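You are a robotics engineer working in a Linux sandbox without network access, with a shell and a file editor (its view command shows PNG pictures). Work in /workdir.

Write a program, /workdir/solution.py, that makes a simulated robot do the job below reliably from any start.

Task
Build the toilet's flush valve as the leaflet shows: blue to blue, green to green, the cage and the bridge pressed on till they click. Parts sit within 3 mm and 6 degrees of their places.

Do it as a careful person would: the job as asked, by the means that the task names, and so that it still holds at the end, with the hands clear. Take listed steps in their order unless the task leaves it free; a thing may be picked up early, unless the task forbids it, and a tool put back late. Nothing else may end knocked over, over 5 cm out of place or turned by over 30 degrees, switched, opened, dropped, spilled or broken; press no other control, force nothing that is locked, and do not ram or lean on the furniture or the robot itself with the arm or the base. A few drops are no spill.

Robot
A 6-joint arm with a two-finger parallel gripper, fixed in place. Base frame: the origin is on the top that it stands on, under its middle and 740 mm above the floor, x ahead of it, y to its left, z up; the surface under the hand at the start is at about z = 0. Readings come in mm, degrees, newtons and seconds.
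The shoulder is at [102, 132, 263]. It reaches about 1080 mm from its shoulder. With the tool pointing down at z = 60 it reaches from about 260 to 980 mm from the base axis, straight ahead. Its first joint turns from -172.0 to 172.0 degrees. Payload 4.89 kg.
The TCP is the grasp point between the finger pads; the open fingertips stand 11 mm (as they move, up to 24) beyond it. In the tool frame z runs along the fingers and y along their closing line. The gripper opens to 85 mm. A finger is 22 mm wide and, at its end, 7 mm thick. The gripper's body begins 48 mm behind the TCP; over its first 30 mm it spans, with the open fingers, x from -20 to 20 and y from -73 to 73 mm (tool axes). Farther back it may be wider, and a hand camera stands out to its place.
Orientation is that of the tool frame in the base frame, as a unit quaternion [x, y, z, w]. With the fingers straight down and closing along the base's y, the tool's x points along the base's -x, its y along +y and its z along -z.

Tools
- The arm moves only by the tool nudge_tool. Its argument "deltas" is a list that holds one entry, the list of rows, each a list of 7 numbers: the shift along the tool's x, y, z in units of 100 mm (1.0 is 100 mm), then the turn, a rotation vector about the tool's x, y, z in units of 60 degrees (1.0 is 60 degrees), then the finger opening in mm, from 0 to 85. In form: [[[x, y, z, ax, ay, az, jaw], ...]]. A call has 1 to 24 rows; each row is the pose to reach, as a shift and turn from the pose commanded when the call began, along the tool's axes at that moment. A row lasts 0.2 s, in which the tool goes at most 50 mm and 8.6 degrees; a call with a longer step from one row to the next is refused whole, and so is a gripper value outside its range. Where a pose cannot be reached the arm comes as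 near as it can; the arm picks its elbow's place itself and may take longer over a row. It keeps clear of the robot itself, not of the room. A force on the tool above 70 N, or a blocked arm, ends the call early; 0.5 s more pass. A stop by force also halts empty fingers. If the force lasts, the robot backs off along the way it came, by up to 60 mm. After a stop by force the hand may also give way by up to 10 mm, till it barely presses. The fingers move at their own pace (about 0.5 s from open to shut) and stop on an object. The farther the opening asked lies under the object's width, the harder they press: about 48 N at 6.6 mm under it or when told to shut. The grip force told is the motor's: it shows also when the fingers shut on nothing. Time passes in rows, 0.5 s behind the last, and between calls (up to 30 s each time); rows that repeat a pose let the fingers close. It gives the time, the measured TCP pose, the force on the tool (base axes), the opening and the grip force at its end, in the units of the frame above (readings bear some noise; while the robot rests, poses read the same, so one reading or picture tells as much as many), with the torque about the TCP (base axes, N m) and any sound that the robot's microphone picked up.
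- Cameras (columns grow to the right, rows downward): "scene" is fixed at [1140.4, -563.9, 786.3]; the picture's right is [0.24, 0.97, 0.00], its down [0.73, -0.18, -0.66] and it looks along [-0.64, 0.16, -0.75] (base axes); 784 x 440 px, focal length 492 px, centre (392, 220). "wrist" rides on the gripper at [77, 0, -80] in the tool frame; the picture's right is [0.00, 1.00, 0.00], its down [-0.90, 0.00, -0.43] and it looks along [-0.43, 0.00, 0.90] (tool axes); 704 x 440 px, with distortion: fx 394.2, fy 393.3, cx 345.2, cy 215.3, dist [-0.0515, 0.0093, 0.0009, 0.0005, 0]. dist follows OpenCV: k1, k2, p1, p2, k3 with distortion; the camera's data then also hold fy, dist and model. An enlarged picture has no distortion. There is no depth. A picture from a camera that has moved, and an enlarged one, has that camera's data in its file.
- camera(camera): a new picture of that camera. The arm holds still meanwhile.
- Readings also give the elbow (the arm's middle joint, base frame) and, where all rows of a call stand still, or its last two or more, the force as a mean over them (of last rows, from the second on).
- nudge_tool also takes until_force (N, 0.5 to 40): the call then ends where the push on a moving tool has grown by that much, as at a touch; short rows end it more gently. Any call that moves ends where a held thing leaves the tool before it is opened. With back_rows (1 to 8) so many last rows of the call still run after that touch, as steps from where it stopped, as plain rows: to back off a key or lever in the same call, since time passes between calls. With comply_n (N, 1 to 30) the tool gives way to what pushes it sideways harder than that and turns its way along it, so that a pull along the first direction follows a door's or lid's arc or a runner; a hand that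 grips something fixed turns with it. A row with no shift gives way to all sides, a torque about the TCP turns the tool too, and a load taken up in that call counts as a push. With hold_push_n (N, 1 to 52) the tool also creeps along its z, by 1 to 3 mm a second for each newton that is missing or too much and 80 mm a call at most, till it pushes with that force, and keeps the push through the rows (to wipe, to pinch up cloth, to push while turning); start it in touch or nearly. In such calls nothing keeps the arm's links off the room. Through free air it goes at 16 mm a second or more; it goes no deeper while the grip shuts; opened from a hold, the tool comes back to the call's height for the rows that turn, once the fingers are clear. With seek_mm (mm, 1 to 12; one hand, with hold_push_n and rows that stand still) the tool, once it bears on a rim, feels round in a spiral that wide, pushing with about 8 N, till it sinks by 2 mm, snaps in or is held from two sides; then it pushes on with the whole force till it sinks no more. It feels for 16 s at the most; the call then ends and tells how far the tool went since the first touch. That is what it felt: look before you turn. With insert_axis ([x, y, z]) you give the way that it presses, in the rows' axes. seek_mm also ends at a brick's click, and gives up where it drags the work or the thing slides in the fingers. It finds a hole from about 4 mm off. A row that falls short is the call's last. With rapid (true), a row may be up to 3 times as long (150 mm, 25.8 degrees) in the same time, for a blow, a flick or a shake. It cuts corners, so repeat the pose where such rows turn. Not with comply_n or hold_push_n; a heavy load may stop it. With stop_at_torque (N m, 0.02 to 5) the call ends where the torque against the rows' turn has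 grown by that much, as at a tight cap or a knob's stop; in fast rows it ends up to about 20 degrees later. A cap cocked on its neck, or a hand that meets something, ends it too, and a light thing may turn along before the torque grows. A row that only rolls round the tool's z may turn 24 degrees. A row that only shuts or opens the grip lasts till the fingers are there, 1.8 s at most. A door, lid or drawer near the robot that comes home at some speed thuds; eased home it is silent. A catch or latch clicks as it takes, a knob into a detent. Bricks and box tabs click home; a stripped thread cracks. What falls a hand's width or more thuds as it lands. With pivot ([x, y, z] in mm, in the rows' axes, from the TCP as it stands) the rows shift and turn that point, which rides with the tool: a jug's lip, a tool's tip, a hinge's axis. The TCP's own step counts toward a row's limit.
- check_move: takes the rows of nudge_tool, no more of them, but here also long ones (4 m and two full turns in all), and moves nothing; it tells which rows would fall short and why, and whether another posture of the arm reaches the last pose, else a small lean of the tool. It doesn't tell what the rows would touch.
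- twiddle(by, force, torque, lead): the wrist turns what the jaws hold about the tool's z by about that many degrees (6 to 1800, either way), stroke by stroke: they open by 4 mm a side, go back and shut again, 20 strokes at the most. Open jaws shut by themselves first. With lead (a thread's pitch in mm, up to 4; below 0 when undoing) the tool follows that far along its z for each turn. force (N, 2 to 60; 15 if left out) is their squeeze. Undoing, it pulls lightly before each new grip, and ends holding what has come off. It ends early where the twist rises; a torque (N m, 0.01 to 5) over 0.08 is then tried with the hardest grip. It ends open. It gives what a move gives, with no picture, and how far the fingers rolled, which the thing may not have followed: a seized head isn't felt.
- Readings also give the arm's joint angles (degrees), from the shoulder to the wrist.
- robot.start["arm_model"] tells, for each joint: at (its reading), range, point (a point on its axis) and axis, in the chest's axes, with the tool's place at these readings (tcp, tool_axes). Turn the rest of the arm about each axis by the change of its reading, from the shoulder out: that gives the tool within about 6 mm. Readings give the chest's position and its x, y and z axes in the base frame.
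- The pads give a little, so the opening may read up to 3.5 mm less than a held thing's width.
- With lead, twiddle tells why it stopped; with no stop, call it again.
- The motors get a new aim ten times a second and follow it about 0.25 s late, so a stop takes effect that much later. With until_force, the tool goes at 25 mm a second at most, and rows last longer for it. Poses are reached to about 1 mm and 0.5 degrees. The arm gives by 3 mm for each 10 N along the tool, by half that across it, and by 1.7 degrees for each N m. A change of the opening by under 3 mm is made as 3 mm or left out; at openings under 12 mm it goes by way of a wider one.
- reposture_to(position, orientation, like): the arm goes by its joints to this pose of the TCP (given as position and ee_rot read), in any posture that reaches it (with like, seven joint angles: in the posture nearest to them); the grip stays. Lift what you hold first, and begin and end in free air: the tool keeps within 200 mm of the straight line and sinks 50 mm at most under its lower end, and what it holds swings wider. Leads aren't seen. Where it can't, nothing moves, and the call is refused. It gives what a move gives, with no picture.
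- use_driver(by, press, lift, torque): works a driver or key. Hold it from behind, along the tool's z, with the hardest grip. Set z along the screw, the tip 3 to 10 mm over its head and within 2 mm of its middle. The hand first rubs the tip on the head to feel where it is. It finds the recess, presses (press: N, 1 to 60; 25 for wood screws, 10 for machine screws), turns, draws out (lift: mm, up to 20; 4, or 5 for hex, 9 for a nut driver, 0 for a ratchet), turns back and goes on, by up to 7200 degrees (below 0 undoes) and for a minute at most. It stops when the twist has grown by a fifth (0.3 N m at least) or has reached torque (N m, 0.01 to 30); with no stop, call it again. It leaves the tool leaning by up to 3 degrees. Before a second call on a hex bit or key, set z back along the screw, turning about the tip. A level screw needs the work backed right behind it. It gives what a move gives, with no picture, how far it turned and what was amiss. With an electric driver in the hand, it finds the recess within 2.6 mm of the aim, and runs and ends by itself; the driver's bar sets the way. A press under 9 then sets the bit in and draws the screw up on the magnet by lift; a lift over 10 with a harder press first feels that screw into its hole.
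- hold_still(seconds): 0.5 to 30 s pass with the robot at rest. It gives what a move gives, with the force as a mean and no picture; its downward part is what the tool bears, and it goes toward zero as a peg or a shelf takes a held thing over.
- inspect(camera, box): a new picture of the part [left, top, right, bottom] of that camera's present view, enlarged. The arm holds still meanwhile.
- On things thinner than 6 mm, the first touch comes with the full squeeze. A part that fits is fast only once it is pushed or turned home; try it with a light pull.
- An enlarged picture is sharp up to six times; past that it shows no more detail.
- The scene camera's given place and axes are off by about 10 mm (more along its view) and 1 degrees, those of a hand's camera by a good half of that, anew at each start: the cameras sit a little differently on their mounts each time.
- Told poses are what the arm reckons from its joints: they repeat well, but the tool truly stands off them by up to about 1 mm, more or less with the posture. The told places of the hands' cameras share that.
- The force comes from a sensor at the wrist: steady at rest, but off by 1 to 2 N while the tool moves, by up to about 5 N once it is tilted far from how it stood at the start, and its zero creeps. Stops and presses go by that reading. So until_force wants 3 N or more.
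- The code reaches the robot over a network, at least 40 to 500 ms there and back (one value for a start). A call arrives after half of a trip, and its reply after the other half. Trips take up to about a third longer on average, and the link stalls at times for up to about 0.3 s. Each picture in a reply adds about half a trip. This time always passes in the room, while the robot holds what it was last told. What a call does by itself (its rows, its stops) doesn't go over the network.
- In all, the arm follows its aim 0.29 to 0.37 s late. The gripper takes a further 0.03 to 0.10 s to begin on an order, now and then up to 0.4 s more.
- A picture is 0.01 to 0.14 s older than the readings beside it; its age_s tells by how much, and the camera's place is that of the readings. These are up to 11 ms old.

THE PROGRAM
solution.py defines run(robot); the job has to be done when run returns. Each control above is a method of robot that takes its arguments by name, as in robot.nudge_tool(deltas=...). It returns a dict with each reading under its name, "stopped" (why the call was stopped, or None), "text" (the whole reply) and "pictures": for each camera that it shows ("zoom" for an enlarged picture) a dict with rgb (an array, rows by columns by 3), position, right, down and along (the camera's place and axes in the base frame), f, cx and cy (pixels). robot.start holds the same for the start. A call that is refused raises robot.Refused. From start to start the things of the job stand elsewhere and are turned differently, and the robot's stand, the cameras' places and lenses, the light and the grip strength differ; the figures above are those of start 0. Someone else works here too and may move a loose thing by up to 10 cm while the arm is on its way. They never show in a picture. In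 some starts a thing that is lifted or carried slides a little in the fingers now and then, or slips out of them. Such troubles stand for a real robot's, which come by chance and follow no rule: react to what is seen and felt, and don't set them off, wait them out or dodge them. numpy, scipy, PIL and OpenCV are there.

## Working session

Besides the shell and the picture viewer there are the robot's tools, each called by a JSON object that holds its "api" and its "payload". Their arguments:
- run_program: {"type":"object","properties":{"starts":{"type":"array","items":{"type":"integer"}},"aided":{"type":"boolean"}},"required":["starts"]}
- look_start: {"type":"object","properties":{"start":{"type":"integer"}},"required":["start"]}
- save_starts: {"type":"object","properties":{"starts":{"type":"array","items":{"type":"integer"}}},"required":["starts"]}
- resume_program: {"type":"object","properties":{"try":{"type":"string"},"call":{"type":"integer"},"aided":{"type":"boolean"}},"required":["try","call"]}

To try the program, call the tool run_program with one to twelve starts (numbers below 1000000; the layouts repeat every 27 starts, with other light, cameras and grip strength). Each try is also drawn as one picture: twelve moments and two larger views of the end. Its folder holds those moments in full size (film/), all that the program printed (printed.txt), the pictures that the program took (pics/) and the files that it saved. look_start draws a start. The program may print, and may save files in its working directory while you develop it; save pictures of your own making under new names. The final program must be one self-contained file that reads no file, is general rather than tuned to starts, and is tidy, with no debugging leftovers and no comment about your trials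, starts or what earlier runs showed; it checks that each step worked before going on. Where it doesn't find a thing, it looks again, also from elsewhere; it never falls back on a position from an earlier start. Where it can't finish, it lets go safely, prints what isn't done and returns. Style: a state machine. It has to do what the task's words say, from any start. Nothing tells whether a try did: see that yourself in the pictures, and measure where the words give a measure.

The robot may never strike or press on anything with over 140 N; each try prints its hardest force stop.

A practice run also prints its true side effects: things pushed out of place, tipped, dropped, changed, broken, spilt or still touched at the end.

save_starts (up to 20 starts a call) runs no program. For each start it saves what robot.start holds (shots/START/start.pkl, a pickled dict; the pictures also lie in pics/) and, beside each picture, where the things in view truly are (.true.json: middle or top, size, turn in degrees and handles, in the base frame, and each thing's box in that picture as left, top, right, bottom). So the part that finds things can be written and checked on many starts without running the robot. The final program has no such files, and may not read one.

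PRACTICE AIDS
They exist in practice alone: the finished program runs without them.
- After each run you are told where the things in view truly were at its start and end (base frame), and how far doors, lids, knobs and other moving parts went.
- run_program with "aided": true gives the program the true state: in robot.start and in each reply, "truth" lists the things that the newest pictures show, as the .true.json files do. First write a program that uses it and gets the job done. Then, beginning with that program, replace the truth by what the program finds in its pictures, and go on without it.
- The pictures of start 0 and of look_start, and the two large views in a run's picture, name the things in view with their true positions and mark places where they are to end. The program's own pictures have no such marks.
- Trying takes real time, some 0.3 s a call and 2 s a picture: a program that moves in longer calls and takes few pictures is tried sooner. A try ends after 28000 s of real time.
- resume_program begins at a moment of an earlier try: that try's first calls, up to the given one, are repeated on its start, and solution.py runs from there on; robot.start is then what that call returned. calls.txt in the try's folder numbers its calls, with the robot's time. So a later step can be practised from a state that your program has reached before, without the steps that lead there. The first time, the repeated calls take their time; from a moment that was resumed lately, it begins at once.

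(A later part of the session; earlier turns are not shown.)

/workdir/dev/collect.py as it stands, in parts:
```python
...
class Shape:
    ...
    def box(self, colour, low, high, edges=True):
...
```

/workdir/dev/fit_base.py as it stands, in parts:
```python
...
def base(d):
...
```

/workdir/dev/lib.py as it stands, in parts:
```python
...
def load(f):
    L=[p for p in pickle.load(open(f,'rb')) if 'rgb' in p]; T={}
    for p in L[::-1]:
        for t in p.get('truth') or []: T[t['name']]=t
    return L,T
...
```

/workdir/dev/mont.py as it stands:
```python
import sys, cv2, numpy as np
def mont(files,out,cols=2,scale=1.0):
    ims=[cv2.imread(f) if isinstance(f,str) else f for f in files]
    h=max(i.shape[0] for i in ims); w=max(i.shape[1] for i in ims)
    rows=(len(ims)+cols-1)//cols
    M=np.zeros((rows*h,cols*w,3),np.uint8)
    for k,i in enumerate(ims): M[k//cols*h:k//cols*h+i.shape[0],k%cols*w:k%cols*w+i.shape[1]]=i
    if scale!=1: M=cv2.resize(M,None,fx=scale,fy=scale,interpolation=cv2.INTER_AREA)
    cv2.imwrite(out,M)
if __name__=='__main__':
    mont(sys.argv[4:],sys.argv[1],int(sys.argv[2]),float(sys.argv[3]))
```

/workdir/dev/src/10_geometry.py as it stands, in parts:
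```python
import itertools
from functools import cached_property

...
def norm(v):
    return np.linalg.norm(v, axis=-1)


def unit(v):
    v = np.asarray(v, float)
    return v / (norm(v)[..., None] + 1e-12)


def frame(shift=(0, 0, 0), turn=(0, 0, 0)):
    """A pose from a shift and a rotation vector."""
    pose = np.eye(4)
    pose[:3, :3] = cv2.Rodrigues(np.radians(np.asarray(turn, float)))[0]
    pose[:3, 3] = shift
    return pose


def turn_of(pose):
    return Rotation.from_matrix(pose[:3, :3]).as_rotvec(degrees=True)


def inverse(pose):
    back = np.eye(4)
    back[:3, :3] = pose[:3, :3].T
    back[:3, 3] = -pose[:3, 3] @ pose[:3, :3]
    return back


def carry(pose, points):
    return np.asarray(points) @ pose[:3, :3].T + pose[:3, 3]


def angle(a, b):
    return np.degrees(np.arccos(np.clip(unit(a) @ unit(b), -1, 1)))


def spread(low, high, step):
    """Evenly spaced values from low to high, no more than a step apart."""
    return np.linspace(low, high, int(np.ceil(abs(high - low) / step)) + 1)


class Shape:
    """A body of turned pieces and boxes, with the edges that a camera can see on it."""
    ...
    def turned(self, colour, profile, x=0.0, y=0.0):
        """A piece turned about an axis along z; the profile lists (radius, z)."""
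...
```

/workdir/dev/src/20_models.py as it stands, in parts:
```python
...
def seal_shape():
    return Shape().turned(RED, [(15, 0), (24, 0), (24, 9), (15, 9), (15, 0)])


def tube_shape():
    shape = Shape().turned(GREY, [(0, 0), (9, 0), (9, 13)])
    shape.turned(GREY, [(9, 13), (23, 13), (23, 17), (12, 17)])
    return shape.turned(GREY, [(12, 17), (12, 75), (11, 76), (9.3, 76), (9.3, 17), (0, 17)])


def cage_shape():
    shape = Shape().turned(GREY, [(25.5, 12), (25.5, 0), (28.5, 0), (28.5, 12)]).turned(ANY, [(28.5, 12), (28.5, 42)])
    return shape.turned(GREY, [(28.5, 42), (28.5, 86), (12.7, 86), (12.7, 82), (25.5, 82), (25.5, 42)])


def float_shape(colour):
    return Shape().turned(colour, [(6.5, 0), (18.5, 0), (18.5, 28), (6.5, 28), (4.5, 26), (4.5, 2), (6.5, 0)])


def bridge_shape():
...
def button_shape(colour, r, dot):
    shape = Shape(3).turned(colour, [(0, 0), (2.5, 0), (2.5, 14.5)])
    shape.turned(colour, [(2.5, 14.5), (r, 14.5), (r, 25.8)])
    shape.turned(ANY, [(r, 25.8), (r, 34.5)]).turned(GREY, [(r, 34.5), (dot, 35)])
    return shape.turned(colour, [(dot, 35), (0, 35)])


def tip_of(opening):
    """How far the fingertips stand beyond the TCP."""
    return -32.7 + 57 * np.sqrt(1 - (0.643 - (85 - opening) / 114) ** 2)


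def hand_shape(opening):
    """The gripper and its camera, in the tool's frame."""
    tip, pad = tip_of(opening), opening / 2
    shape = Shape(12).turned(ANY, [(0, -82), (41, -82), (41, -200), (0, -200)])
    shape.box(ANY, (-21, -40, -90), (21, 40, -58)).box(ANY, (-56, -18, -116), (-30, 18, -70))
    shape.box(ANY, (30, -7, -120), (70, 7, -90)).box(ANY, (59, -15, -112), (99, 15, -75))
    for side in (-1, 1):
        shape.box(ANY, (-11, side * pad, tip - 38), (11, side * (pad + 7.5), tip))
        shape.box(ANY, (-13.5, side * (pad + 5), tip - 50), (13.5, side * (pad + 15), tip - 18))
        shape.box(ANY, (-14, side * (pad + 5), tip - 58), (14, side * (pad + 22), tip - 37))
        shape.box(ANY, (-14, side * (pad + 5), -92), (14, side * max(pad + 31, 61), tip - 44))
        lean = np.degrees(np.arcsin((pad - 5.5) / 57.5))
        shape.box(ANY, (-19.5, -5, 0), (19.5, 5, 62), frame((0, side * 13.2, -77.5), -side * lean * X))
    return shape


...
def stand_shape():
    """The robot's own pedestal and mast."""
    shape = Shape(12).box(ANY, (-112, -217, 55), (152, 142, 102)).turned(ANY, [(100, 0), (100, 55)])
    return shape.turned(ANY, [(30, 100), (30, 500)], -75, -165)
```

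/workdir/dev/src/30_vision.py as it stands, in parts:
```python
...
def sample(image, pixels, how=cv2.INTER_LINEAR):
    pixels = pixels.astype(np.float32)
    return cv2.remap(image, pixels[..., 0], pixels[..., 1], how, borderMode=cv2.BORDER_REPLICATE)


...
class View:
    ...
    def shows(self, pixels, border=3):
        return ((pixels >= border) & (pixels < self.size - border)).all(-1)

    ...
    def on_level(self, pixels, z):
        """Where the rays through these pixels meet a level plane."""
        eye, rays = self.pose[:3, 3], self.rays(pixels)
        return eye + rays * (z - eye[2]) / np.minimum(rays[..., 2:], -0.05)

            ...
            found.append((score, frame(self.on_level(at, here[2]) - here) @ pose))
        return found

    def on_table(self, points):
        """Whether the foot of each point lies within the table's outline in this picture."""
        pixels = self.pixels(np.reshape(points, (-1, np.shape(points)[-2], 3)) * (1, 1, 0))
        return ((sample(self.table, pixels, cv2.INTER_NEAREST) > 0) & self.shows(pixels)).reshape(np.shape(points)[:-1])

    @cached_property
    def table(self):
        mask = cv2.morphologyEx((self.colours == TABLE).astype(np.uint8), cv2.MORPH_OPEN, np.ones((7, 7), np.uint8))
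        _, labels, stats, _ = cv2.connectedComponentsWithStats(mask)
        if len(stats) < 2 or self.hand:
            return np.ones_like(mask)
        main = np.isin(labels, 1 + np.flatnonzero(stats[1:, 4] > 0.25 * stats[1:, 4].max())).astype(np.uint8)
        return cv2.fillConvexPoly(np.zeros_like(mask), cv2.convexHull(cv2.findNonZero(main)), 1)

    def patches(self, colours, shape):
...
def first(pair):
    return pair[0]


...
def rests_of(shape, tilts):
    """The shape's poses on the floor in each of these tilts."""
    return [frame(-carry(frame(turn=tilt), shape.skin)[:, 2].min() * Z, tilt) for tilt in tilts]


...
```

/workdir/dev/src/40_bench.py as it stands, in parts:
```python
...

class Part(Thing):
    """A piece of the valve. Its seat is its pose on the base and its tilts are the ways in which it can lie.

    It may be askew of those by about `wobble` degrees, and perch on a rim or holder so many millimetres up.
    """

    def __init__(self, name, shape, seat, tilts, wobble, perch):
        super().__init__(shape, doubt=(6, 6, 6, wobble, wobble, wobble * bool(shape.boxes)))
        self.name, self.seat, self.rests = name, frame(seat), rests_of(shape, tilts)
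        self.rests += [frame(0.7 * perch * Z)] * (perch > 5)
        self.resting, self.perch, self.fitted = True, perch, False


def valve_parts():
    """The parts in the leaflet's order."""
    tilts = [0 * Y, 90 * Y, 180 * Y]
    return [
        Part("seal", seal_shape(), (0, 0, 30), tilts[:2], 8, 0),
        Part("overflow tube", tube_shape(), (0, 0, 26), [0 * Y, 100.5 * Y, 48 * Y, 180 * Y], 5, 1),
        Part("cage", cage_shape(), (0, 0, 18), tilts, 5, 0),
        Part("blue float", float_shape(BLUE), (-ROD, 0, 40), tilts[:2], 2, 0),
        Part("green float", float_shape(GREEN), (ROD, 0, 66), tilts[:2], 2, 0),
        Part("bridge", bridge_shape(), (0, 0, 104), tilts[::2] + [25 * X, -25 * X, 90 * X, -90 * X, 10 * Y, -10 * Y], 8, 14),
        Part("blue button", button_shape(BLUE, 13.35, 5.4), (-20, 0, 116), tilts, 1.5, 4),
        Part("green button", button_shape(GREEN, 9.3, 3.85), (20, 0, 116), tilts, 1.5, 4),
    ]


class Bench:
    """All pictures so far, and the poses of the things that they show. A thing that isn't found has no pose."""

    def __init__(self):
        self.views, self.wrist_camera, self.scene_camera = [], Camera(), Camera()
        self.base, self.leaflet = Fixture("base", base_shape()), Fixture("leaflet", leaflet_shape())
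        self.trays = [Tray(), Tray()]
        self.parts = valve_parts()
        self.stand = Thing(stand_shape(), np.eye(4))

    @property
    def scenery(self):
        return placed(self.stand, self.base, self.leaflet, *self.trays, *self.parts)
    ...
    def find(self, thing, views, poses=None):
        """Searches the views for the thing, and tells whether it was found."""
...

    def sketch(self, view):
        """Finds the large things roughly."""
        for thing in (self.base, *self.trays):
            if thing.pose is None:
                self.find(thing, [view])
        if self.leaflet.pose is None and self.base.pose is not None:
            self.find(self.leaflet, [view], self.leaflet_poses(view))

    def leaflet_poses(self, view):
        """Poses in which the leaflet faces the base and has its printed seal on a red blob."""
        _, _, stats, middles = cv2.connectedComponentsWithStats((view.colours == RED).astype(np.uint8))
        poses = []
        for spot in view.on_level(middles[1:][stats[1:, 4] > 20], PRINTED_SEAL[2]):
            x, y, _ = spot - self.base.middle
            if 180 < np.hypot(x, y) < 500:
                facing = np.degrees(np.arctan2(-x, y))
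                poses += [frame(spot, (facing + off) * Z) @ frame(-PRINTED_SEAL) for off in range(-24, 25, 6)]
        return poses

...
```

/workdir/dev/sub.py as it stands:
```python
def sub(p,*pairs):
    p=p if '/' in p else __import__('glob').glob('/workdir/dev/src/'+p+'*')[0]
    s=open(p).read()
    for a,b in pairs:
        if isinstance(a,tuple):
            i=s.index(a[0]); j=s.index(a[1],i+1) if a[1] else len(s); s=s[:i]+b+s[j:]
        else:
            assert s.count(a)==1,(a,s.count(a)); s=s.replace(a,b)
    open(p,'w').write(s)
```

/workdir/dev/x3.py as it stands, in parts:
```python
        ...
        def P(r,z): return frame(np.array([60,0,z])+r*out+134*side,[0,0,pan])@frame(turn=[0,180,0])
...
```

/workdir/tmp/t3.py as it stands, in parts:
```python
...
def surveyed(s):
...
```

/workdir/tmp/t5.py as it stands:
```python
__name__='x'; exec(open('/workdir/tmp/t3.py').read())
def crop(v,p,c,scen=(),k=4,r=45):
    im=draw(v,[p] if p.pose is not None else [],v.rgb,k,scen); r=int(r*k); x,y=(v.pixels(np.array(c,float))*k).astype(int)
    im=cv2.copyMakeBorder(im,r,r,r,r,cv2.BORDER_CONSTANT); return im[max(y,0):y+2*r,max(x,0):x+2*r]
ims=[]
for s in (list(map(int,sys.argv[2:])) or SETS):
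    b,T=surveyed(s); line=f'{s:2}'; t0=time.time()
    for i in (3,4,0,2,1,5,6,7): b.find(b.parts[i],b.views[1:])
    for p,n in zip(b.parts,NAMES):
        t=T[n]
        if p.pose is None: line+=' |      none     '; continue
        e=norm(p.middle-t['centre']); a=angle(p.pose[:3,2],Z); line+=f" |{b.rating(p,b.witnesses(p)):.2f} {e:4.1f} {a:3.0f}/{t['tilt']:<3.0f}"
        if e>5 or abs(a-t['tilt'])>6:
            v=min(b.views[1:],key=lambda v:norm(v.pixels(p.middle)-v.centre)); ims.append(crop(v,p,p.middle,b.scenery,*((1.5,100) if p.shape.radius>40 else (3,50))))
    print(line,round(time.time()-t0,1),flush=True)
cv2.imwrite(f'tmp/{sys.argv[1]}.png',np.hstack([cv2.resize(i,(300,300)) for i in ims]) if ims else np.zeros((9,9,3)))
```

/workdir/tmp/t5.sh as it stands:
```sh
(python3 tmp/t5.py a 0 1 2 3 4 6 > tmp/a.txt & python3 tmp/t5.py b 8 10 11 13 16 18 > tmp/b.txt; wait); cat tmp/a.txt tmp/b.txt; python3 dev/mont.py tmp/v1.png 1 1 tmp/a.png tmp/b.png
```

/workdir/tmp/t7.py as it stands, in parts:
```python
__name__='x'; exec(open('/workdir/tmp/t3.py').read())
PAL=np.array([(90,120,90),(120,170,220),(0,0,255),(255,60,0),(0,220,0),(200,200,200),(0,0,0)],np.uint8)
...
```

```bash
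cd /workdir; python3 - <<'E'
exec(open('dev/sub.py').read())
sub('10',('from functools import cached_property','from functools import cache, cached_property'),
('''    @cached_property
    def skin(self):''','''    def joined(self, other, shift):
        """A new shape: this one together with the other, shifted."""
        both, (dx, dy, dz) = Shape(self.grain), shift
        both.bands = self.bands + [(x + dx, y + dy, r0, z0 + dz, r1, z1 + dz, colour)
                                   for x, y, r0, z0, r1, z1, colour in other.bands]
        both.boxes = self.boxes + [(frame(shift) @ pose, half, colour) for pose, half, colour in other.boxes]
        both.curves = self.curves + [(points + shift, tangents) for points, tangents in other.curves]
        return both

    @cached_property
    def skin(self):'''),
('''def angle(a, b):''','''def raised(pose, by):
    return frame(by * Z) @ pose


def angle(a, b):'''))
sub('20',('def hand_shape(opening):','@cache\ndef hand_shape(opening):'),('shape = Shape(12).turned(ANY, [(0, -82)','shape = Shape().turned(ANY, [(0, -82)'),('shape = Shape(12).box(ANY, (-112','shape = Shape().box(ANY, (-112'))
sub('40',('''poses += [frame(spot, (facing + off) * Z) @ frame(-PRINTED_SEAL) for off in range(-24, 25, 6)]''','''poses += [frame(spot, (facing + off) * Z) @ frame(-PRINTED_SEAL) for off in range(-18, 19, 6)]'''),
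('''        for spot in view.on_level(middles[1:][stats[1:, 4] > 20], PRINTED_SEAL[2]):
            x, y, _ = spot - self.base.middle
''','''        for pixel, error in itertools.product(middles[1:][stats[1:, 4] > 20], (-24, -12, 0, 12, 24)):
            spot = view.on_level(pixel, PRINTED_SEAL[2] + error) - error * Z
            x, y, _ = spot - self.base.middle
'''),
(('class Part(','class Bench'),'''class Part(Thing):
    """A piece of the valve."""

    seat = None  # its foot on the base when it is fitted
    entry = 0  # the height of its foot at which it meets the valve
    grips = ()  # where it is taken: (turn of the closing line from its y, width, lowest and highest z)
    squeeze = 6  # how far under its width the fingers close
    lean = 30  # how far the hand may lean while it fits the part
    drop = 0  # how far the part may be left to slide home
    press = None  # the opening of the fingers that press it till it clicks
    tilts = (0 * Y, 90 * Y, 180 * Y)  # the ways in which it can lie
    wobble = 5  # how far askew of those it may be
    perch = 0  # how far above the floor a rim or a holder may bear it
    stands = True  # whether it can be put down upright
    reversible = False  # whether it is the same upside down

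    def __init__(self, name, shape, **traits):
        super().__init__(shape)
        vars(self).update(traits, name=name, fitted=False)
        self.rests = rests_of(shape, self.tilts) + [frame(0.7 * self.perch * Z)] * (self.perch > 5)
        self.set_down(None, 0)

    def set_down(self, pose, since):
        self.pose, self.since, self.resting = pose, since, True
        self.doubt = (6, 6, 6, self.wobble, self.wobble, self.wobble * bool(self.shape.boxes))


def valve_parts():
    """The parts in the leaflet's order."""
    a_float = dict(entry=ROD_TOP, grips=[(0, 37, 0, 28)], tilts=(0 * Y, 90 * Y), wobble=2, reversible=True)
    a_button = dict(entry=140, squeeze=5, lean=80, drop=8, wobble=1.5, perch=4, stands=False)
    return [
        Part("seal", seal_shape(), seat=(0, 0, 30), entry=36, grips=[(0, 48, 0, 9)], squeeze=2.5, drop=2,
             tilts=(0 * Y, 90 * Y), wobble=8, reversible=True),
        Part("overflow tube", tube_shape(), seat=(0, 0, 26), entry=39, grips=[(0, 24, 30, 76)],
             tilts=(0 * Y, 100.5 * Y, 48 * Y, 180 * Y), perch=1),
        Part("cage", cage_shape(), seat=(0, 0, 18), entry=102, grips=[(0, 57, 44, 86)], squeeze=7, press=34),
        Part("blue float", float_shape(BLUE), seat=(-ROD, 0, 40), **a_float),
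        Part("green float", float_shape(GREEN), seat=(ROD, 0, 66), **a_float),
        Part("bridge", bridge_shape(), seat=(0, 0, 104), entry=ROD_TOP, squeeze=7, lean=50, press=0,
             grips=[(0, 38, 2, 36), (180, 38, 2, 36), (90, 79.4, 12, 36), (270, 79.4, 12, 36)],
             tilts=(0 * X, 25 * X, -25 * X, 90 * X, -90 * X, 180 * X, 10 * Y, -10 * Y), wobble=8, perch=14),
        Part("blue button", button_shape(BLUE, 13.35, 5.4), seat=(-20, 0, 116), grips=[(0, 26.7, 15, 35)], **a_button),
        Part("green button", button_shape(GREEN, 9.3, 3.85), seat=(20, 0, 116), grips=[(0, 18.6, 15, 35)], **a_button),
    ]


'''))
E
cat > dev/src/50_arm.py <<'E'
# ---------------------------------------------------------------- the arm

SHOULDER = np.array([60.0, 0.0, 263.0])
UPPER_ARM, FOREARM, OFFSET, LINK, HAND = 425, 392, 134, 100, 242
LOWEST_JOINTS = np.array([-112, -60, 22, -55, 30, -170])
HIGHEST_JOINTS = np.array([160, 105, 148, 250, 150, 170])


def joints_of(pose):
    """Pan, lift, elbow, pitch, bend and roll for a pose of the tool, or None if the arm is too short."""
    z = pose[:3, 2]
    wrist = pose[:3, 3] - HAND * z - SHOULDER
    pan = np.arctan2(wrist[1], wrist[0]) - np.arcsin(OFFSET / max(OFFSET, np.hypot(*wrist[:2])))
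    out, side = np.array([np.cos(pan), np.sin(pan), 0]), np.array([-np.sin(pan), np.cos(pan), 0])
    link = unit([-z[2] * side[1], z[2] * side[0], z @ out])
    ahead, up = wrist @ out - LINK * link @ out, wrist[2] - LINK * link[2]
    cosine = (ahead ** 2 + up ** 2 - UPPER_ARM ** 2 - FOREARM ** 2) / (2 * UPPER_ARM * FOREARM)
    if abs(cosine) > 1:
        return None
    elbow = np.arccos(cosine)
    lift = np.arctan2(ahead, up) - np.arctan2(FOREARM * np.sin(elbow), UPPER_ARM + FOREARM * cosine)
    pitch = lift + elbow + np.arctan2(link[2], link @ out)
    roll = np.arctan2(pose[:3, 1] @ link, -pose[:3, 0] @ link)
    return np.degrees([pan, lift, elbow, pitch, np.arccos(z @ side), roll])


def posture_for(pose):
    """The joints for a pose if the arm takes it without meeting itself or a joint's end, else None."""
    joints = joints_of(pose)
    if joints is not None and (joints > LOWEST_JOINTS).all() and (joints < HIGHEST_JOINTS).all():
        return joints
    return None


def arm_at(joints):
    """The tool's pose, and the arm's links as (one end, other end, radius), the shoulder first."""
    pan, lift, elbow, pitch, bend, roll = np.radians(joints)
    out, side = np.array([np.cos(pan), np.sin(pan), 0]), np.array([-np.sin(pan), np.cos(pan), 0])
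    link = np.cos(pitch - lift - elbow) * out + np.sin(pitch - lift - elbow) * Z
    z = np.cos(bend) * side + np.sin(bend) * np.cross(side, link)
    x = -np.cos(roll) * link - np.sin(roll) * np.cross(z, link)
    middle = SHOULDER + UPPER_ARM * (np.sin(lift) * out + np.cos(lift) * Z)
    end = middle + FOREARM * (np.sin(lift + elbow) * out + np.cos(lift + elbow) * Z)
    corner = end + OFFSET * side
    wrist = corner + LINK * link
    pose = np.eye(4)
    pose[:3] = np.column_stack([x, np.cross(z, x), z, wrist + HAND * z])
    return pose, [(SHOULDER + 90 * side, SHOULDER + 152 * side, 62), (SHOULDER + 138 * side, middle + 138 * side, 54),
                  (middle + 150 * side, middle, 60), (middle, end, 46), (end - 15 * side, corner, 44),
                  (corner - 20 * link, wrist, 44), (wrist - 20 * z, wrist + 60 * z, 43)]


BOWL = np.array([(np.sin(down) * np.cos(round_), np.sin(down) * np.sin(round_), -np.cos(down))
                 for down in spread(0, np.pi / 2, 0.4) for round_ in spread(0, 2 * np.pi, 0.4 / (np.sin(down) + 0.1))[1:]])


def underside(links):
    """Points on the lower side of the links."""
    return np.vstack([(a + np.outer(spread(0, 1, 25 / norm(b - a)), b - a))[:, None] + r * BOWL
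                      for a, b, r in links]).reshape(-1, 3)


@cache
def hand_points(opening):
    """Points on the fingers' ends, and on the rest of the hand."""
    skin = hand_shape(opening).skin
    ends = skin[:, 2] > tip_of(opening) - 36
    return skin[ends], skin[~ends][::3]


class Terrain:
    """A map of how high the things reach. What is above it can come down and go up again freely."""

    def __init__(self, things, centre, reach, cell, margins):
        self.corner, self.cell, self.margins = np.asarray(centre)[:2] - reach, cell, margins
        self.count = int(2 * reach / cell)
        heights = np.zeros((self.count, self.count), np.float32)
        for thing in things:
            points = carry(thing.pose, thing.shape.skin)
            np.maximum.at(heights, self.cells(points), points[:, 2])
        heights[[0, -1]] = heights[:, [0, -1]] = 0
        heights = cv2.morphologyEx(heights, cv2.MORPH_CLOSE, np.ones((int(4 / cell) | 1,) * 2, np.uint8))
        self.maps = []
        for margin in margins:
            steps = np.arange(-int(margin / cell), int(margin / cell) + 1) * cell
            self.maps.append(cv2.dilate(heights, (np.hypot(steps, steps[:, None]) <= margin).astype(np.uint8)))

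    def cells(self, points):
        return tuple(np.clip((points[:, :2] - self.corner) / self.cell, 0, self.count - 1).astype(int).T)

    def room(self, points, headroom=None):
        """The widest margin that the points keep sideways and, unless a headroom is given, above the map."""
        cells, room = self.cells(points), 0
        for margin, heights in zip(self.margins, self.maps):
            if (points[:, 2] - heights[cells]).min() < (headroom or margin):
                break
            room = margin
        return room


def near_terrain(things, centre):
    return Terrain(things, centre, 130, 1, (1.5, 2.3, 3.2, 4.5, 6, 9))


def wide_terrain(things):
    return Terrain(things, (300, 0), 1250, 4, (4.1, 8.1, 16.1, 32.1))
E
cat > dev/src/60_plan.py <<'E'
# ---------------------------------------------------------------- planning

PITCHES = (0, 8, 16, 24, 32, 45, 58, 70, 80, 90, 105, 120, 135, 150, 165, 180)
SPINS = [frame(turn=spin * Z) for spin in range(0, 360, 15)]
STEEPEST, PARKING_COST, LET_GO, SAFE_HEIGHT = 75, 45, 8, 170
NEVER = np.inf


class Hold:
    """A way to hold a part: the tool's pose in the part's frame."""

    def __init__(self, part, pose, width, cost=0.0):
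        self.part, self.pose, self.width, self.cost = part, pose, width, cost

    @cached_property
    def fits(self):
        """Whether only the pads touch the part."""
        return hand_shape(self.width + 4).gap(carry(inverse(self.pose), self.part.shape.skin)) > 1.6


@cache
def holds_of(part):
    """Holds at all pitches, in groups of the same orientation; long contact near the pads' middle costs least."""
    groups = []
    for (turn, width, low, high), pitch in itertools.product(part.grips, {*PITCHES, *np.negative(PITCHES[:-1])}):
        axes = frame(turn=turn * Z) @ FLIP @ frame(turn=pitch * Y)
        x, _, z = carry(inverse(axes), np.outer(spread(low, high, 0.5), Z)).T
        step, holds = max(1.0, (high - low) / 10), []
        shifts = np.arange(-12, 13) * max(3, 1.5 * step)
        for across, tip in itertools.product(x.mean() + shifts, np.arange(z.min() + 4, z.max() + 12, step)):
            touch = (np.abs(x - across) < 10) & (z < tip) & (z > tip - 34)
            contact = (touch.sum() - 1) / 2
            if contact >= 4:
                cost = 20 * max(0, 1 - contact / min(24, high - low)) + 1.5 * abs(x[touch].mean() - across)
                cost += 3 * max(0, 7 - (tip - z[touch].min())) + 0.1 * abs(tip - z[touch].mean() - 12)
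                holds.append(Hold(part, axes @ frame((across, 0, tip - tip_of(width))), width, cost))
        groups.append(sorted(holds, key=lambda hold: hold.cost))
    return groups


class Move:
    """Where the tool goes to take or leave a part, with the hold and the fingers' opening there."""

    def __init__(self, cost=NEVER, tool=None, hold=None, opening=None, goal=None, fitting=False):
        self.cost, self.tool, self.hold, self.opening = cost, tool, hold, opening
        self.goal, self.fitting = goal, fitting


def cheapest(*moves):
    return min(moves, key=lambda move: move.cost)


def lean_of(tool):
    return np.degrees(np.arccos(np.clip(-tool[2, 2], -1, 1)))


def lean_cost(tool):
    """Leaning costs, and more with the camera on the lower side."""
    return 0.35 * lean_of(tool) + 15 * max(0, -tool[2, 0])


def turning_cost(a, b):
    return np.abs(a - b) @ (0.03, 0.02, 0.02, 0.03, 0.03, 0.025)


def stance_cost(terrain, joints, opening):
    """The cost of standing so, by the room that the hand's body and the arm have."""
    tool, links = arm_at(joints)
    room = terrain.room(carry(tool, hand_points(opening)[1]))
    room = room and min(room, terrain.room(underside(links[2:])))
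    if not room:
        return NEVER
    strain = max(0, 36 - joints[2]) + max(0, joints[2] - 140) + max(0, abs(joints[5]) - 155) + max(0, -100 - joints[0])
    return 60 / room + 0.6 * strain + 100 / (1 + terrain.room(underside(links[:2]))) ** 2


def upright_forms(part):
    """The part's pose, and the poses that look the same; a round part gets its y axis level."""
    poses = [part.pose] + [part.pose @ frame(2 * part.shape.middle * Z, 180 * X)] * part.reversible
    if part.shape.boxes:
        return poses
    level = [pose @ frame(turn=np.degrees(np.arctan2(pose[2, 1], pose[2, 0])) * Z) for pose in poses]
    return [pose @ spin for pose in level if pose[2, 2] > -0.5 or not part.reversible for spin in SPINS]


class Planner:
    """Chooses how to take a part and where to bring it."""

    def __init__(self, bench, part, joints, barred=()):
        self.bench, self.part, self.joints, self.barred = bench, part, joints, barred
        self.others = [thing for thing in bench.scenery if thing is not part]
        self.wide = wide_terrain(self.others)
        self.terrains, self.deliveries = {}, {}

    def near(self, point):
        key = tuple(np.round(point[:2] / 20))
        if key not in self.terrains:
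            self.terrains[key] = near_terrain(self.others, point)
        return self.terrains[key]

    def reach_cost(self, tool, opening, rise):
        """The cost of coming straight down to this pose, and the joints there."""
        joints = posture_for(tool)
        if joints is None or posture_for(raised(tool, rise)) is None:
            return NEVER, None
        if any(norm(tool[:3, 3] - other[:3, 3]) < 40 and norm(turn_of(inverse(other) @ tool)) < 25 for other in self.barred):
            return 60 + stance_cost(self.wide, joints, opening), joints
        return stance_cost(self.wide, joints, opening), joints

    def leaving(self, hold, goals, lean, drop, rise, fitting):
        """The best way to leave the held part in one of the goal poses."""
        best, opening = Move(), min(85, hold.width + LET_GO)
        options = [(goal, goal @ hold.pose) for goal in goals]
        if not options or lean_of(options[0][1]) > lean:
            return best
        fingers = np.vstack([hand_points(hold.width)[0], hand_points(opening)[0]])
        for goal, tool in options:
            terrain = self.near(goal[:3, 3])
            for short in np.arange(0, drop + 1, 2):
                room = terrain.room(carry(tool, fingers) + short * Z, 1.5)
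                cost = (1 + fitting) * lean_cost(tool) + 2 * short + (30 / room if room else NEVER)
                if cost < best.cost:
                    extra, joints = self.reach_cost(raised(tool, short), opening, rise)
                    cost += extra + (turning_cost(joints, self.joints) if extra < NEVER else 0)
                    best = cheapest(best, Move(cost, raised(tool, short), hold, opening, goal, fitting))
                    break
        return best

    def fitting(self, hold):
        part = self.part
        seat = self.bench.base.pose @ frame(part.seat)
        goals = [seat] if part.shape.boxes else [seat @ spin for spin in SPINS]
        return self.leaving(hold, goals, part.lean, part.drop, part.entry - part.seat[2] + 20, True)

    def parking(self, hold, rests):
        """The best way to put the part down on the bare table, in one of these rests."""
        best = Move()
        for spot, rest in itertools.product(self.free_spots, rests):
            goals = [frame(spot) @ spin @ frame(-carry(rest, self.part.shape.middle) * (1, 1, 0)) @ rest for spin in SPINS[::2]]
            best = cheapest(best, self.leaving(hold, goals, STEEPEST - 15, 2, 70, False))
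        best.cost += PARKING_COST
        return best

    @cached_property
    def free_spots(self):
        """Places near the valve where the table is seen to be bare and the arm has its full freedom."""
        disc = np.array([carry(spin, r * X) for spin in SPINS for r in np.linspace(15, self.part.shape.radius + 45, 5)])
        spots = [carry(frame(SHOULDER * X, pan * Z), r * X) for pan in range(-90, 121, 6) for r in range(460, 740, 40)]
        spots = [spot for spot in spots if self.wide.room(spot + 1.2 * disc + Z, 0.5) > 30 and self.bench.bare(spot + disc)]
        return sorted(spots, key=lambda spot: norm(spot - self.bench.base.middle) + abs(norm(spot) - 620))[:2]

    def better_rests(self, tilt):
        """The rests that bring a part which has this tilt nearer to being fitted."""
        part = self.part
        if part.shape.boxes or part.stands and tilt < 130:
            return part.rests[:1]
        return [part.rests[1], frame(turn=180 * Z) @ part.rests[1] @ frame(turn=180 * Z)]

    def delivery(self, hold, tilt):
        if hold not in self.deliveries:
            move = self.fitting(hold)
            if move.cost > PARKING_COST + 25:
                move = cheapest(move, self.parking(hold, self.better_rests(tilt)))
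            self.deliveries[hold] = move
        return self.deliveries[hold]

    def taking(self):
        """The best way to take the part, counting in the way to bring it to its place."""
        part, best = self.part, Move()
        tilt = angle(part.pose[:3, 2], Z)
        without, with_ = self.near(part.middle), near_terrain(self.others + [part], part.middle)
        options = []
        for form, holds in itertools.product(upright_forms(part), holds_of(part)):
            tool = form @ holds[0].pose
            if lean_of(tool) < STEEPEST and abs(tool[2, 1]) < 0.6:
                later = 0.7 * lean_of(holds[0].pose) if lean_of(holds[0].pose) <= part.lean else PARKING_COST
                options += [(lean_cost(tool) + hold.cost + min(later, PARKING_COST), form, hold) for hold in holds]
        for least, form, hold in sorted(options, key=first):
            if least + 12 > best.cost:
                break
            tool = form @ hold.pose
            joints = posture_for(tool)
            room, opening = self.finger_room(tool, hold.width, without, with_) if joints is not None else (0, 0)
            if not room:
                continue
            extra = 45 / room + turning_cost(joints, self.joints)
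            if least + extra + 7 < best.cost and hold.fits:
                cost = lean_cost(tool) + hold.cost + extra + self.reach_cost(tool, opening, 60)[0]
                if cost < best.cost:
                    best = cheapest(best, Move(cost + self.delivery(hold, tilt).cost, tool, hold, opening))
        return best

    @staticmethod
    def finger_room(tool, width, without, with_):
        """The most room that the fingers can have on their way down and shut, and the opening that gives it."""
        best, swept = (0, 0), NEVER
        for opening in sorted({min(85, width + more) for more in (0, 8, 14, 22, 32, 42)}):
            points = carry(tool, hand_points(opening)[0])
            swept = min(swept, without.room(points, 1.5))
            if swept <= best[0]:
                break
            if opening > width:
                best = max(best, (min(swept, with_.room(points, 1.5)), opening), key=first)
        return best

    def pressing(self, top):
        """The tool's pose with its fingertips on this point of the part."""
        best, opening = Move(), self.part.press
        for spin in SPINS:
            tool = frame(top) @ (self.bench.base.pose * np.c_[np.ones((4, 3)), (0, 0, 0, 1)]) @ spin @ FLIP
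            tool = tool @ frame(-tip_of(opening) * Z)
            cost, joints = self.reach_cost(tool, opening, 40)
            if cost < NEVER:
                best = cheapest(best, Move(cost + turning_cost(joints, self.joints), tool, opening=opening))
        return best


def viewpoint(bench, joints, target, distance, unlike=()):
    """A pose of the tool from which the wrist camera sees the target, if possible turned well away from earlier views."""
    terrain, mount, best = wide_terrain(bench.scenery), CAMERA @ bench.wrist_camera.pose, Move()
    for spin, lean, scale in itertools.product(SPINS, (0, -12, -25, 12, 25), (1, 1.25)):
        tool = spin @ FLIP @ frame(turn=lean * Y)
        camera = tool @ mount
        camera[:3, 3] = target - distance * scale * unit(camera[:3, 2] - 0.1 * camera[:3, 1])
        tool = camera @ inverse(mount)
        posture = posture_for(tool)
        if posture is None or tool[2, 3] < SAFE_HEIGHT - 20:
            continue
        cost = turning_cost(posture, joints) + 0.2 * abs(lean - 5) + 30 * (scale - 1)
        cost += 0.5 * max([0] + [80 - norm(turn_of(inverse(view.told) @ camera)) for view in unlike])
        if cost < best.cost:
            sight = np.linspace(camera[:3, 3], target + 170 * Z * 0 + 0.55 * (camera[:3, 3] - target), 12)
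            cost += stance_cost(terrain, posture, 85) + 200 / (1 + terrain.room(carry(tool, hand_points(85)[0])))
            cost += 30 * (not terrain.room(sight))
            best = cheapest(best, Move(cost, tool))
    return best.tool
E
cat >> dev/src/40_bench.py <<'E'
E
python3 - <<'E'
exec(open('/workdir/dev/sub.py').read())
sub('40',('''    def sketch(self, view):''','''    def bare(self, points):
        """Whether a picture shows nothing but the table at all these points."""
        for view in self.views:
            pixels = view.pixels(points)
            if view.shows(pixels).all() and (sample(view.colours, pixels[None], cv2.INTER_NEAREST) == TABLE).all():
                return True
        return False

    def sketch(self, view):'''))
E
cat > tmp/t8.py <<'E'
__name__='x'; exec(open('/workdir/tmp/t3.py').read())
for s in map(int,sys.argv[1:]):
    import os
    if os.path.exists(f'tmp/b{s}.pkl'): poses=pickle.load(open(f'tmp/b{s}.pkl','rb')); b,T=surveyed(s)
    else:
        b,T=surveyed(s)
        for i in (3,4,0,2,1,5,6,7): b.find(b.parts[i],b.views[1:])
        poses=[p.pose for p in b.parts]; pickle.dump(poses,open(f'tmp/b{s}.pkl','wb'))
    for p,x in zip(b.parts,poses): p.pose=x
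    q=posture_for(viewpoint(b,np.array([0,0,100,100,90,0.]),b.base.middle,300)); line=f'{s:2}'
    for p in b.parts:
        if p.pose is None: line+='| none'; continue
        t0=time.time(); P=Planner(b,p,q); m=P.taking()
        if m.cost<NEVER:
            d=P.deliveries[m.hold]; line+=f"|{m.cost:3.0f} {lean_of(m.tool):2.0f}>{lean_of(d.tool):2.0f}{'' if d.fitting else 'P'} h{m.hold.cost:.0f} {time.time()-t0:.0f}s"
        else: line+=f'| NEVER {time.time()-t0:.0f}s'
        b.base.shape=b.base.shape.joined(p.shape,p.seat); p.pose=None
    print(line,flush=True)
E
(python3 tmp/t8.py 0 1 2 3 4 6 > tmp/a.txt 2>&1 & python3 tmp/t8.py 8 10 11 13 16 18 > tmp/b.txt 2>&1; wait); cat tmp/a.txt tmp/b.txt
```

```text
 0| 67  9> 8 h24 2s| 45 15>16 h3 1s| 18  0> 0 h0 1s| 35  1> 0 h11 3s| 24  0> 0 h0 1s| 48 15>24 h1 1s| 35  1> 0 h13 4s| 33  1> 0 h13 6s
 1| 35  2> 0 h6 1s| 34  8> 8 h4 1s| NEVER 6s| 35  2> 0 h11 2s| 25  2> 0 h0 1s| 16  1> 0 h0 1s| 32  4> 0 h13 1s| 31  0> 0 h13 4s
 2|105 17>16P h23 3s| 22  0> 0 h2 1s|124 34>58P h9 4s| 36  1> 0 h11 2s| 24  1> 0 h0 1s| 31  8> 8 h1 1s| 30  2> 0 h13 4s| 32  2> 0 h13 5s
 3| 40  2> 0 h6 2s| 20  4> 0 h0 0s| 18  0> 0 h0 1s| 37  0> 0 h13 2s| 22  0> 0 h0 1s| 79 16>16 h11 1s| 32  1> 0 h13 3s| 31  1> 0 h13 4s
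 4|111 17>16P h20 3s| 36  8> 8 h1 1s| NEVER 4s| 35  2> 0 h11 3s| 26  1> 0 h0 1s| 21  1> 0 h0 1s| 34  2> 0 h13 5s| 33  3> 0 h13 4s
 6| 36  1> 0 h6 1s| 18  0> 0 h2 1s|123 67>24 h33 5s| 33  1> 0 h11 3s| 23  1> 0 h0 1s| NEVER 1s| 30  1> 0 h13 2s| 30  1> 0 h13 5s
 8| 32  2> 0 h6 1s| 30  8> 8 h1 1s| 17  1> 0 h0 1s| 35  1> 0 h11 3s| 25  1> 0 h0 1s| 22  1> 0 h0 1s| 32  3> 0 h13 6s| 32  2> 0 h13 5s
10|108 24>24P h22 3s| 34  8> 8 h4 1s| NEVER 5s| 37  1> 0 h11 3s| 26  2> 0 h0 1s| 21  2> 0 h0 0s| 30  1> 0 h13 3s| 33  0> 0 h13 5s
11| 70  8> 8 h21 3s| 22  0> 0 h0 1s|110 67>24 h18 3s| 35  1> 0 h11 3s| 23  1> 0 h0 1s|102 21>45 h2 1s| 30  1> 0 h13 3s| 32  1> 0 h13 4s
13|144  0> 0 h6 4s|109 25>24 h6 12s| 59 24>24 h7 3s| 37  2> 0 h11 3s| 26  1> 0 h0 1s| 27  1> 0 h3 1s|142 46>45P h10 8s| 32  2> 0 h13 6s
16| 95  8> 8 h35 3s| 33  8> 8 h2 0s|136 43>58P h14 4s| 37  4> 0 h11 3s| 24  1> 0 h0 1s| NEVER 1s| 29  1> 0 h13 4s| 32  2> 0 h13 3s
18| 58  6> 8 h14 2s| 19  3> 0 h2 1s| NEVER 3s| 33  1> 0 h11 2s| 24  0> 0 h0 1s| 24  8> 0 h0 1s| 43  7> 8 h16 6s| 31  1> 0 h13 5s
```

```bash
cd /workdir
cat > tmp/t9.py <<'E'
__name__='x'; exec(open('/workdir/tmp/t3.py').read())
from collections import Counter
for a in sys.argv[1:]:
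    s,i=map(int,a.split(':')); b,T=surveyed(s); poses=pickle.load(open(f'tmp/b{s}.pkl','rb'))
    for p,x in zip(b.parts,poses): p.pose=x
    for p in b.parts[:i]: b.base.shape=b.base.shape.joined(p.shape,p.seat); p.pose=None
    p=b.parts[i]; q=np.array([0,0,100,100,90,0.]); P=Planner(b,p,q); print(s,p.name,'r',round(norm(p.middle[:2]-(60,0))),'axis.out',round(p.pose[:3,2]@unit(p.middle-SHOULDER*X),2),'spots',np.round(P.free_spots).tolist())
    wo,wi=P.near(p.middle),near_terrain(P.others+[p],p.middle); R={}
    for form,holds in itertools.product(upright_forms(p),holds_of(p)):
        t=form@holds[0].pose
        if lean_of(t)>=STEEPEST or abs(t[2,1])>=.6 or lean_of(holds[0].pose)>70: continue
        c=R.setdefault((int(round(lean_of(holds[0].pose))),int(round(lean_of(t)/8)*8)),Counter())
        for h in holds:
            t=form@h.pose; j=posture_for(t)
            if j is None:
                k=joints_of(t); c['far' if k is None else 'lim%d'%np.argmax((k<LOWEST_JOINTS)|(k>HIGHEST_JOINTS))]+=1; continue
            room,o=P.finger_room(t,h.width,wo,wi)
            c['room' if not room else 'fits' if not h.fits else 'reach' if P.reach_cost(t,o,60)[0]==NEVER else 'deliv' if P.delivery(h,90).cost==NEVER else 'OK']+=1
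    print('  ',*[f'{k}{dict(c)}'.replace("'",'').replace(': ','') for k,c in sorted(R.items())][:14])
E
(python3 tmp/t9.py 1:2 4:2 10:2 18:2 > tmp/a.txt 2>&1 & python3 tmp/t9.py 6:5 16:5 2:0 4:0 > tmp/b.txt 2>&1; wait); cat tmp/a.txt tmp/b.txt
```

```text
1 cage r 408 axis.out 0.5 spots []
   (16, 72){reach136, room96, fits8, lim548} (24, 64){reach172, room116, fits6} (24, 72){room136, reach11, lim549} (32, 56){reach186, room144} (32, 64){room185, reach17, lim518} (45, 48){reach230, room250} (58, 32){reach153, room90, deliv33} (58, 40){room146, reach37, deliv1} (70, 16){reach44, deliv40, room6} (70, 24){reach63, room60, deliv57} (70, 32){room130, reach28, deliv22}
4 cage r 844 axis.out 0.93 spots [[650.0, -192.0, 0.0], [588.0, -112.0, 0.0]]
   (16, 72){far96} (24, 64){far294} (24, 72){far196} (32, 56){far330} (32, 64){far220} (45, 48){far288} (45, 56){far192} (58, 32){far276} (58, 40){far184} (70, 24){far242, lim222, deliv2, reach4} (70, 32){far126, lim226, room18, deliv10}
10 cage r 371 axis.out -0.13 spots []
   (16, 72){lim496} (24, 64){lim4294} (24, 72){lim4168, room28} (32, 56){reach109, room170, deliv51} (32, 64){room104, reach6, lim4110} (45, 48){deliv129, reach37, room122} (45, 56){room164, reach10, lim218} (58, 32){deliv134, room52, lim290} (58, 40){room70, reach22, lim292} (70, 24){deliv138, room42, lim290} (70, 32){room60, deliv30, lim290}
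18 cage r 294 axis.out -0.53 spots []
   (16, 72){lim3208, lim484, lim2188} (24, 64){lim2454, lim336} (32, 56){lim2330} (32, 64){lim2220} (45, 40){lim296} (45, 48){lim2354, lim130} (58, 32){lim2276} (58, 40){room32, lim230, deliv30, lim192} (70, 16){lim290} (70, 24){lim2180} (70, 32){room54, deliv36, lim172, lim018}
6 bridge r 975 axis.out 0.98 spots []
   (16, 72){far168} (24, 64){far166} (32, 56){far152} (45, 48){far172} (58, 32){far142} (70, 16){far118}
16 bridge r 615 axis.out -0.06 spots []
   (16, 72){lim0168} (24, 64){lim0166} (32, 56){lim0152} (45, 48){lim0172} (58, 32){room68, deliv12, lim062} (70, 16){room68, deliv50}
2 seal r 313 axis.out 0.02 spots [[60.0, -620.0, 0.0], [60.0, -660.0, 0.0]]
   (0, 0){lim22688} (8, 8){lim25660, room52} (16, 16){lim23848, room1652, reach15, OK31, lim5118} (24, 24){room2067, lim23276, reach18, OK14, lim5241} (32, 32){room2260, lim22518, lim1136, reach14, lim016, OK6, lim5330} (45, 40){room923, lim0282, lim2336, OK4, lim5309} (45, 48){lim2850, lim1100, lim0754, room1380, reach6} (58, 56){room1899, reach10, lim2156, lim326, lim1182, lim01092, lim5455, OK2} (58, 64){room332, lim2118, lim42, lim394} (70, 64){room329, reach7, lim5168} (70, 72){lim4422, lim3336, room1084, lim1224, lim01042, lim5420}
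4 seal r 961 axis.out -0.0 spots [[612.0, -179.0, 0.0], [574.0, -167.0, 0.0]]
   (0, 0){far2688} (8, 8){far5042, lim2670} (16, 16){far3778, lim2510, room1192, OK34, lim5118, reach32} (24, 24){far3510, room1691, OK26, lim2234, reach38, lim5117} (32, 32){far3080, room1628, reach34, lim2422, lim5110, OK6} (45, 40){far618} (45, 48){room1684, reach25, lim2248, far2266, lim5103} (58, 56){far2548, room1259, reach15, lim2364, lim5182} (70, 72){lim4168, far2520, lim2248, room837, lim5252, reach7}
```

```bash
cd /workdir; cat dev/x3.py | tail -32; head -c 3000 runs/011_start6/printed.txt
```

```text
import pickle
def tcp(r):
    T=np.eye(4); T[:3,:3]=Rotation.from_quat(r['ee_rot']).as_matrix(); T[:3,3]=r['position']; return T
def rv(T): return np.degrees(cv2.Rodrigues(T[:3,:3])[0].ravel())
def run(robot):
    log=[]; k=int(abs(robot.start['position'][0]*10+robot.start['position'][1]))
    for pan in (-120,-105,-90,-75,-60,-45,-30,-15,0,15):
        a=np.radians(pan); out=np.array([np.cos(a),np.sin(a),0]); side=np.array([-np.sin(a),np.cos(a),0])
        def P(r,z): return frame(np.array([60,0,z])+r*out+134*side,[0,0,pan])@frame(turn=[0,180,0])
        T=P(560,330); q=joints_of(T)
        try: last=robot.reposture_to(position=list(map(float,T[:3,3])),orientation=list(map(float,Rotation.from_matrix(T[:3,:3]).as_quat())),like=list(map(float,np.insert(q,2,0))))
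        except robot.Refused as e: print(pan,'refused',str(e)[:100]); continue
        T0=tcp(last); res=[]
        for z in (30,130,230,330,430):
            rs=list(range(540,120,-20)); D=[inverse(T0)@P(r,z) for r in rs]
            r=robot.check_move(deltas=[[[*map(float,d[:3,3]/100),*map(float,rv(d)/60),85.] for d in D]]); log.append((pan,z,rs,r['text']))
        if pan==-90: print(log[-1][3][:700]); print(log[-5][3][:700])
    pickle.dump(log,open('log.pkl','wb'))
-120 refused it found no way there; nothing moved
every row is in reach
would fall short: row 16, 17, 18, 19, 20, 21 (row 16: the arm would meet the robot's body; short by 9.0 mm and 0.0 degrees; no clear posture reaches the last pose from here)
```

```bash
cd /workdir; python3 - <<'E'
exec(open('/workdir/dev/lib.py').read())
import re
for pan,z,rs,t in pickle.load(open('runs/011_start6/log.pkl','rb')):
    m=re.search(r'row (\d+): (.*?); short by ([\d.]+)',t)
    if pan in(-105,-60,0) and m:
        r=rs[int(m[1])-1]+float(m[3]); print(pan,z,r,m[2],joints_of(frame((60+r,134,z))@FLIP)[1:4].round())
E
```

```text
-105 30 249.0 the arm would meet the robot's body [ 19. 159. 179.]
-105 130 206.0 the arm would meet the robot's body [-23. 159. 136.]
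-105 230 155.0 the arm would meet the robot's body [-52. 150.  98.]
-60 30 249.0 the arm would meet the robot's body [ 19. 159. 179.]
-60 130 208.0 the arm would meet the robot's body [-22. 159. 136.]
-60 230 156.0 the arm would meet the robot's body [-51. 150.  98.]
0 30 250.0 the arm would meet the robot's body [ 19. 159. 179.]
0 130 209.0 the arm would meet the robot's body [-22. 159. 137.]
0 230 159.0 the arm would meet the robot's body [-51. 150.  99.]
```

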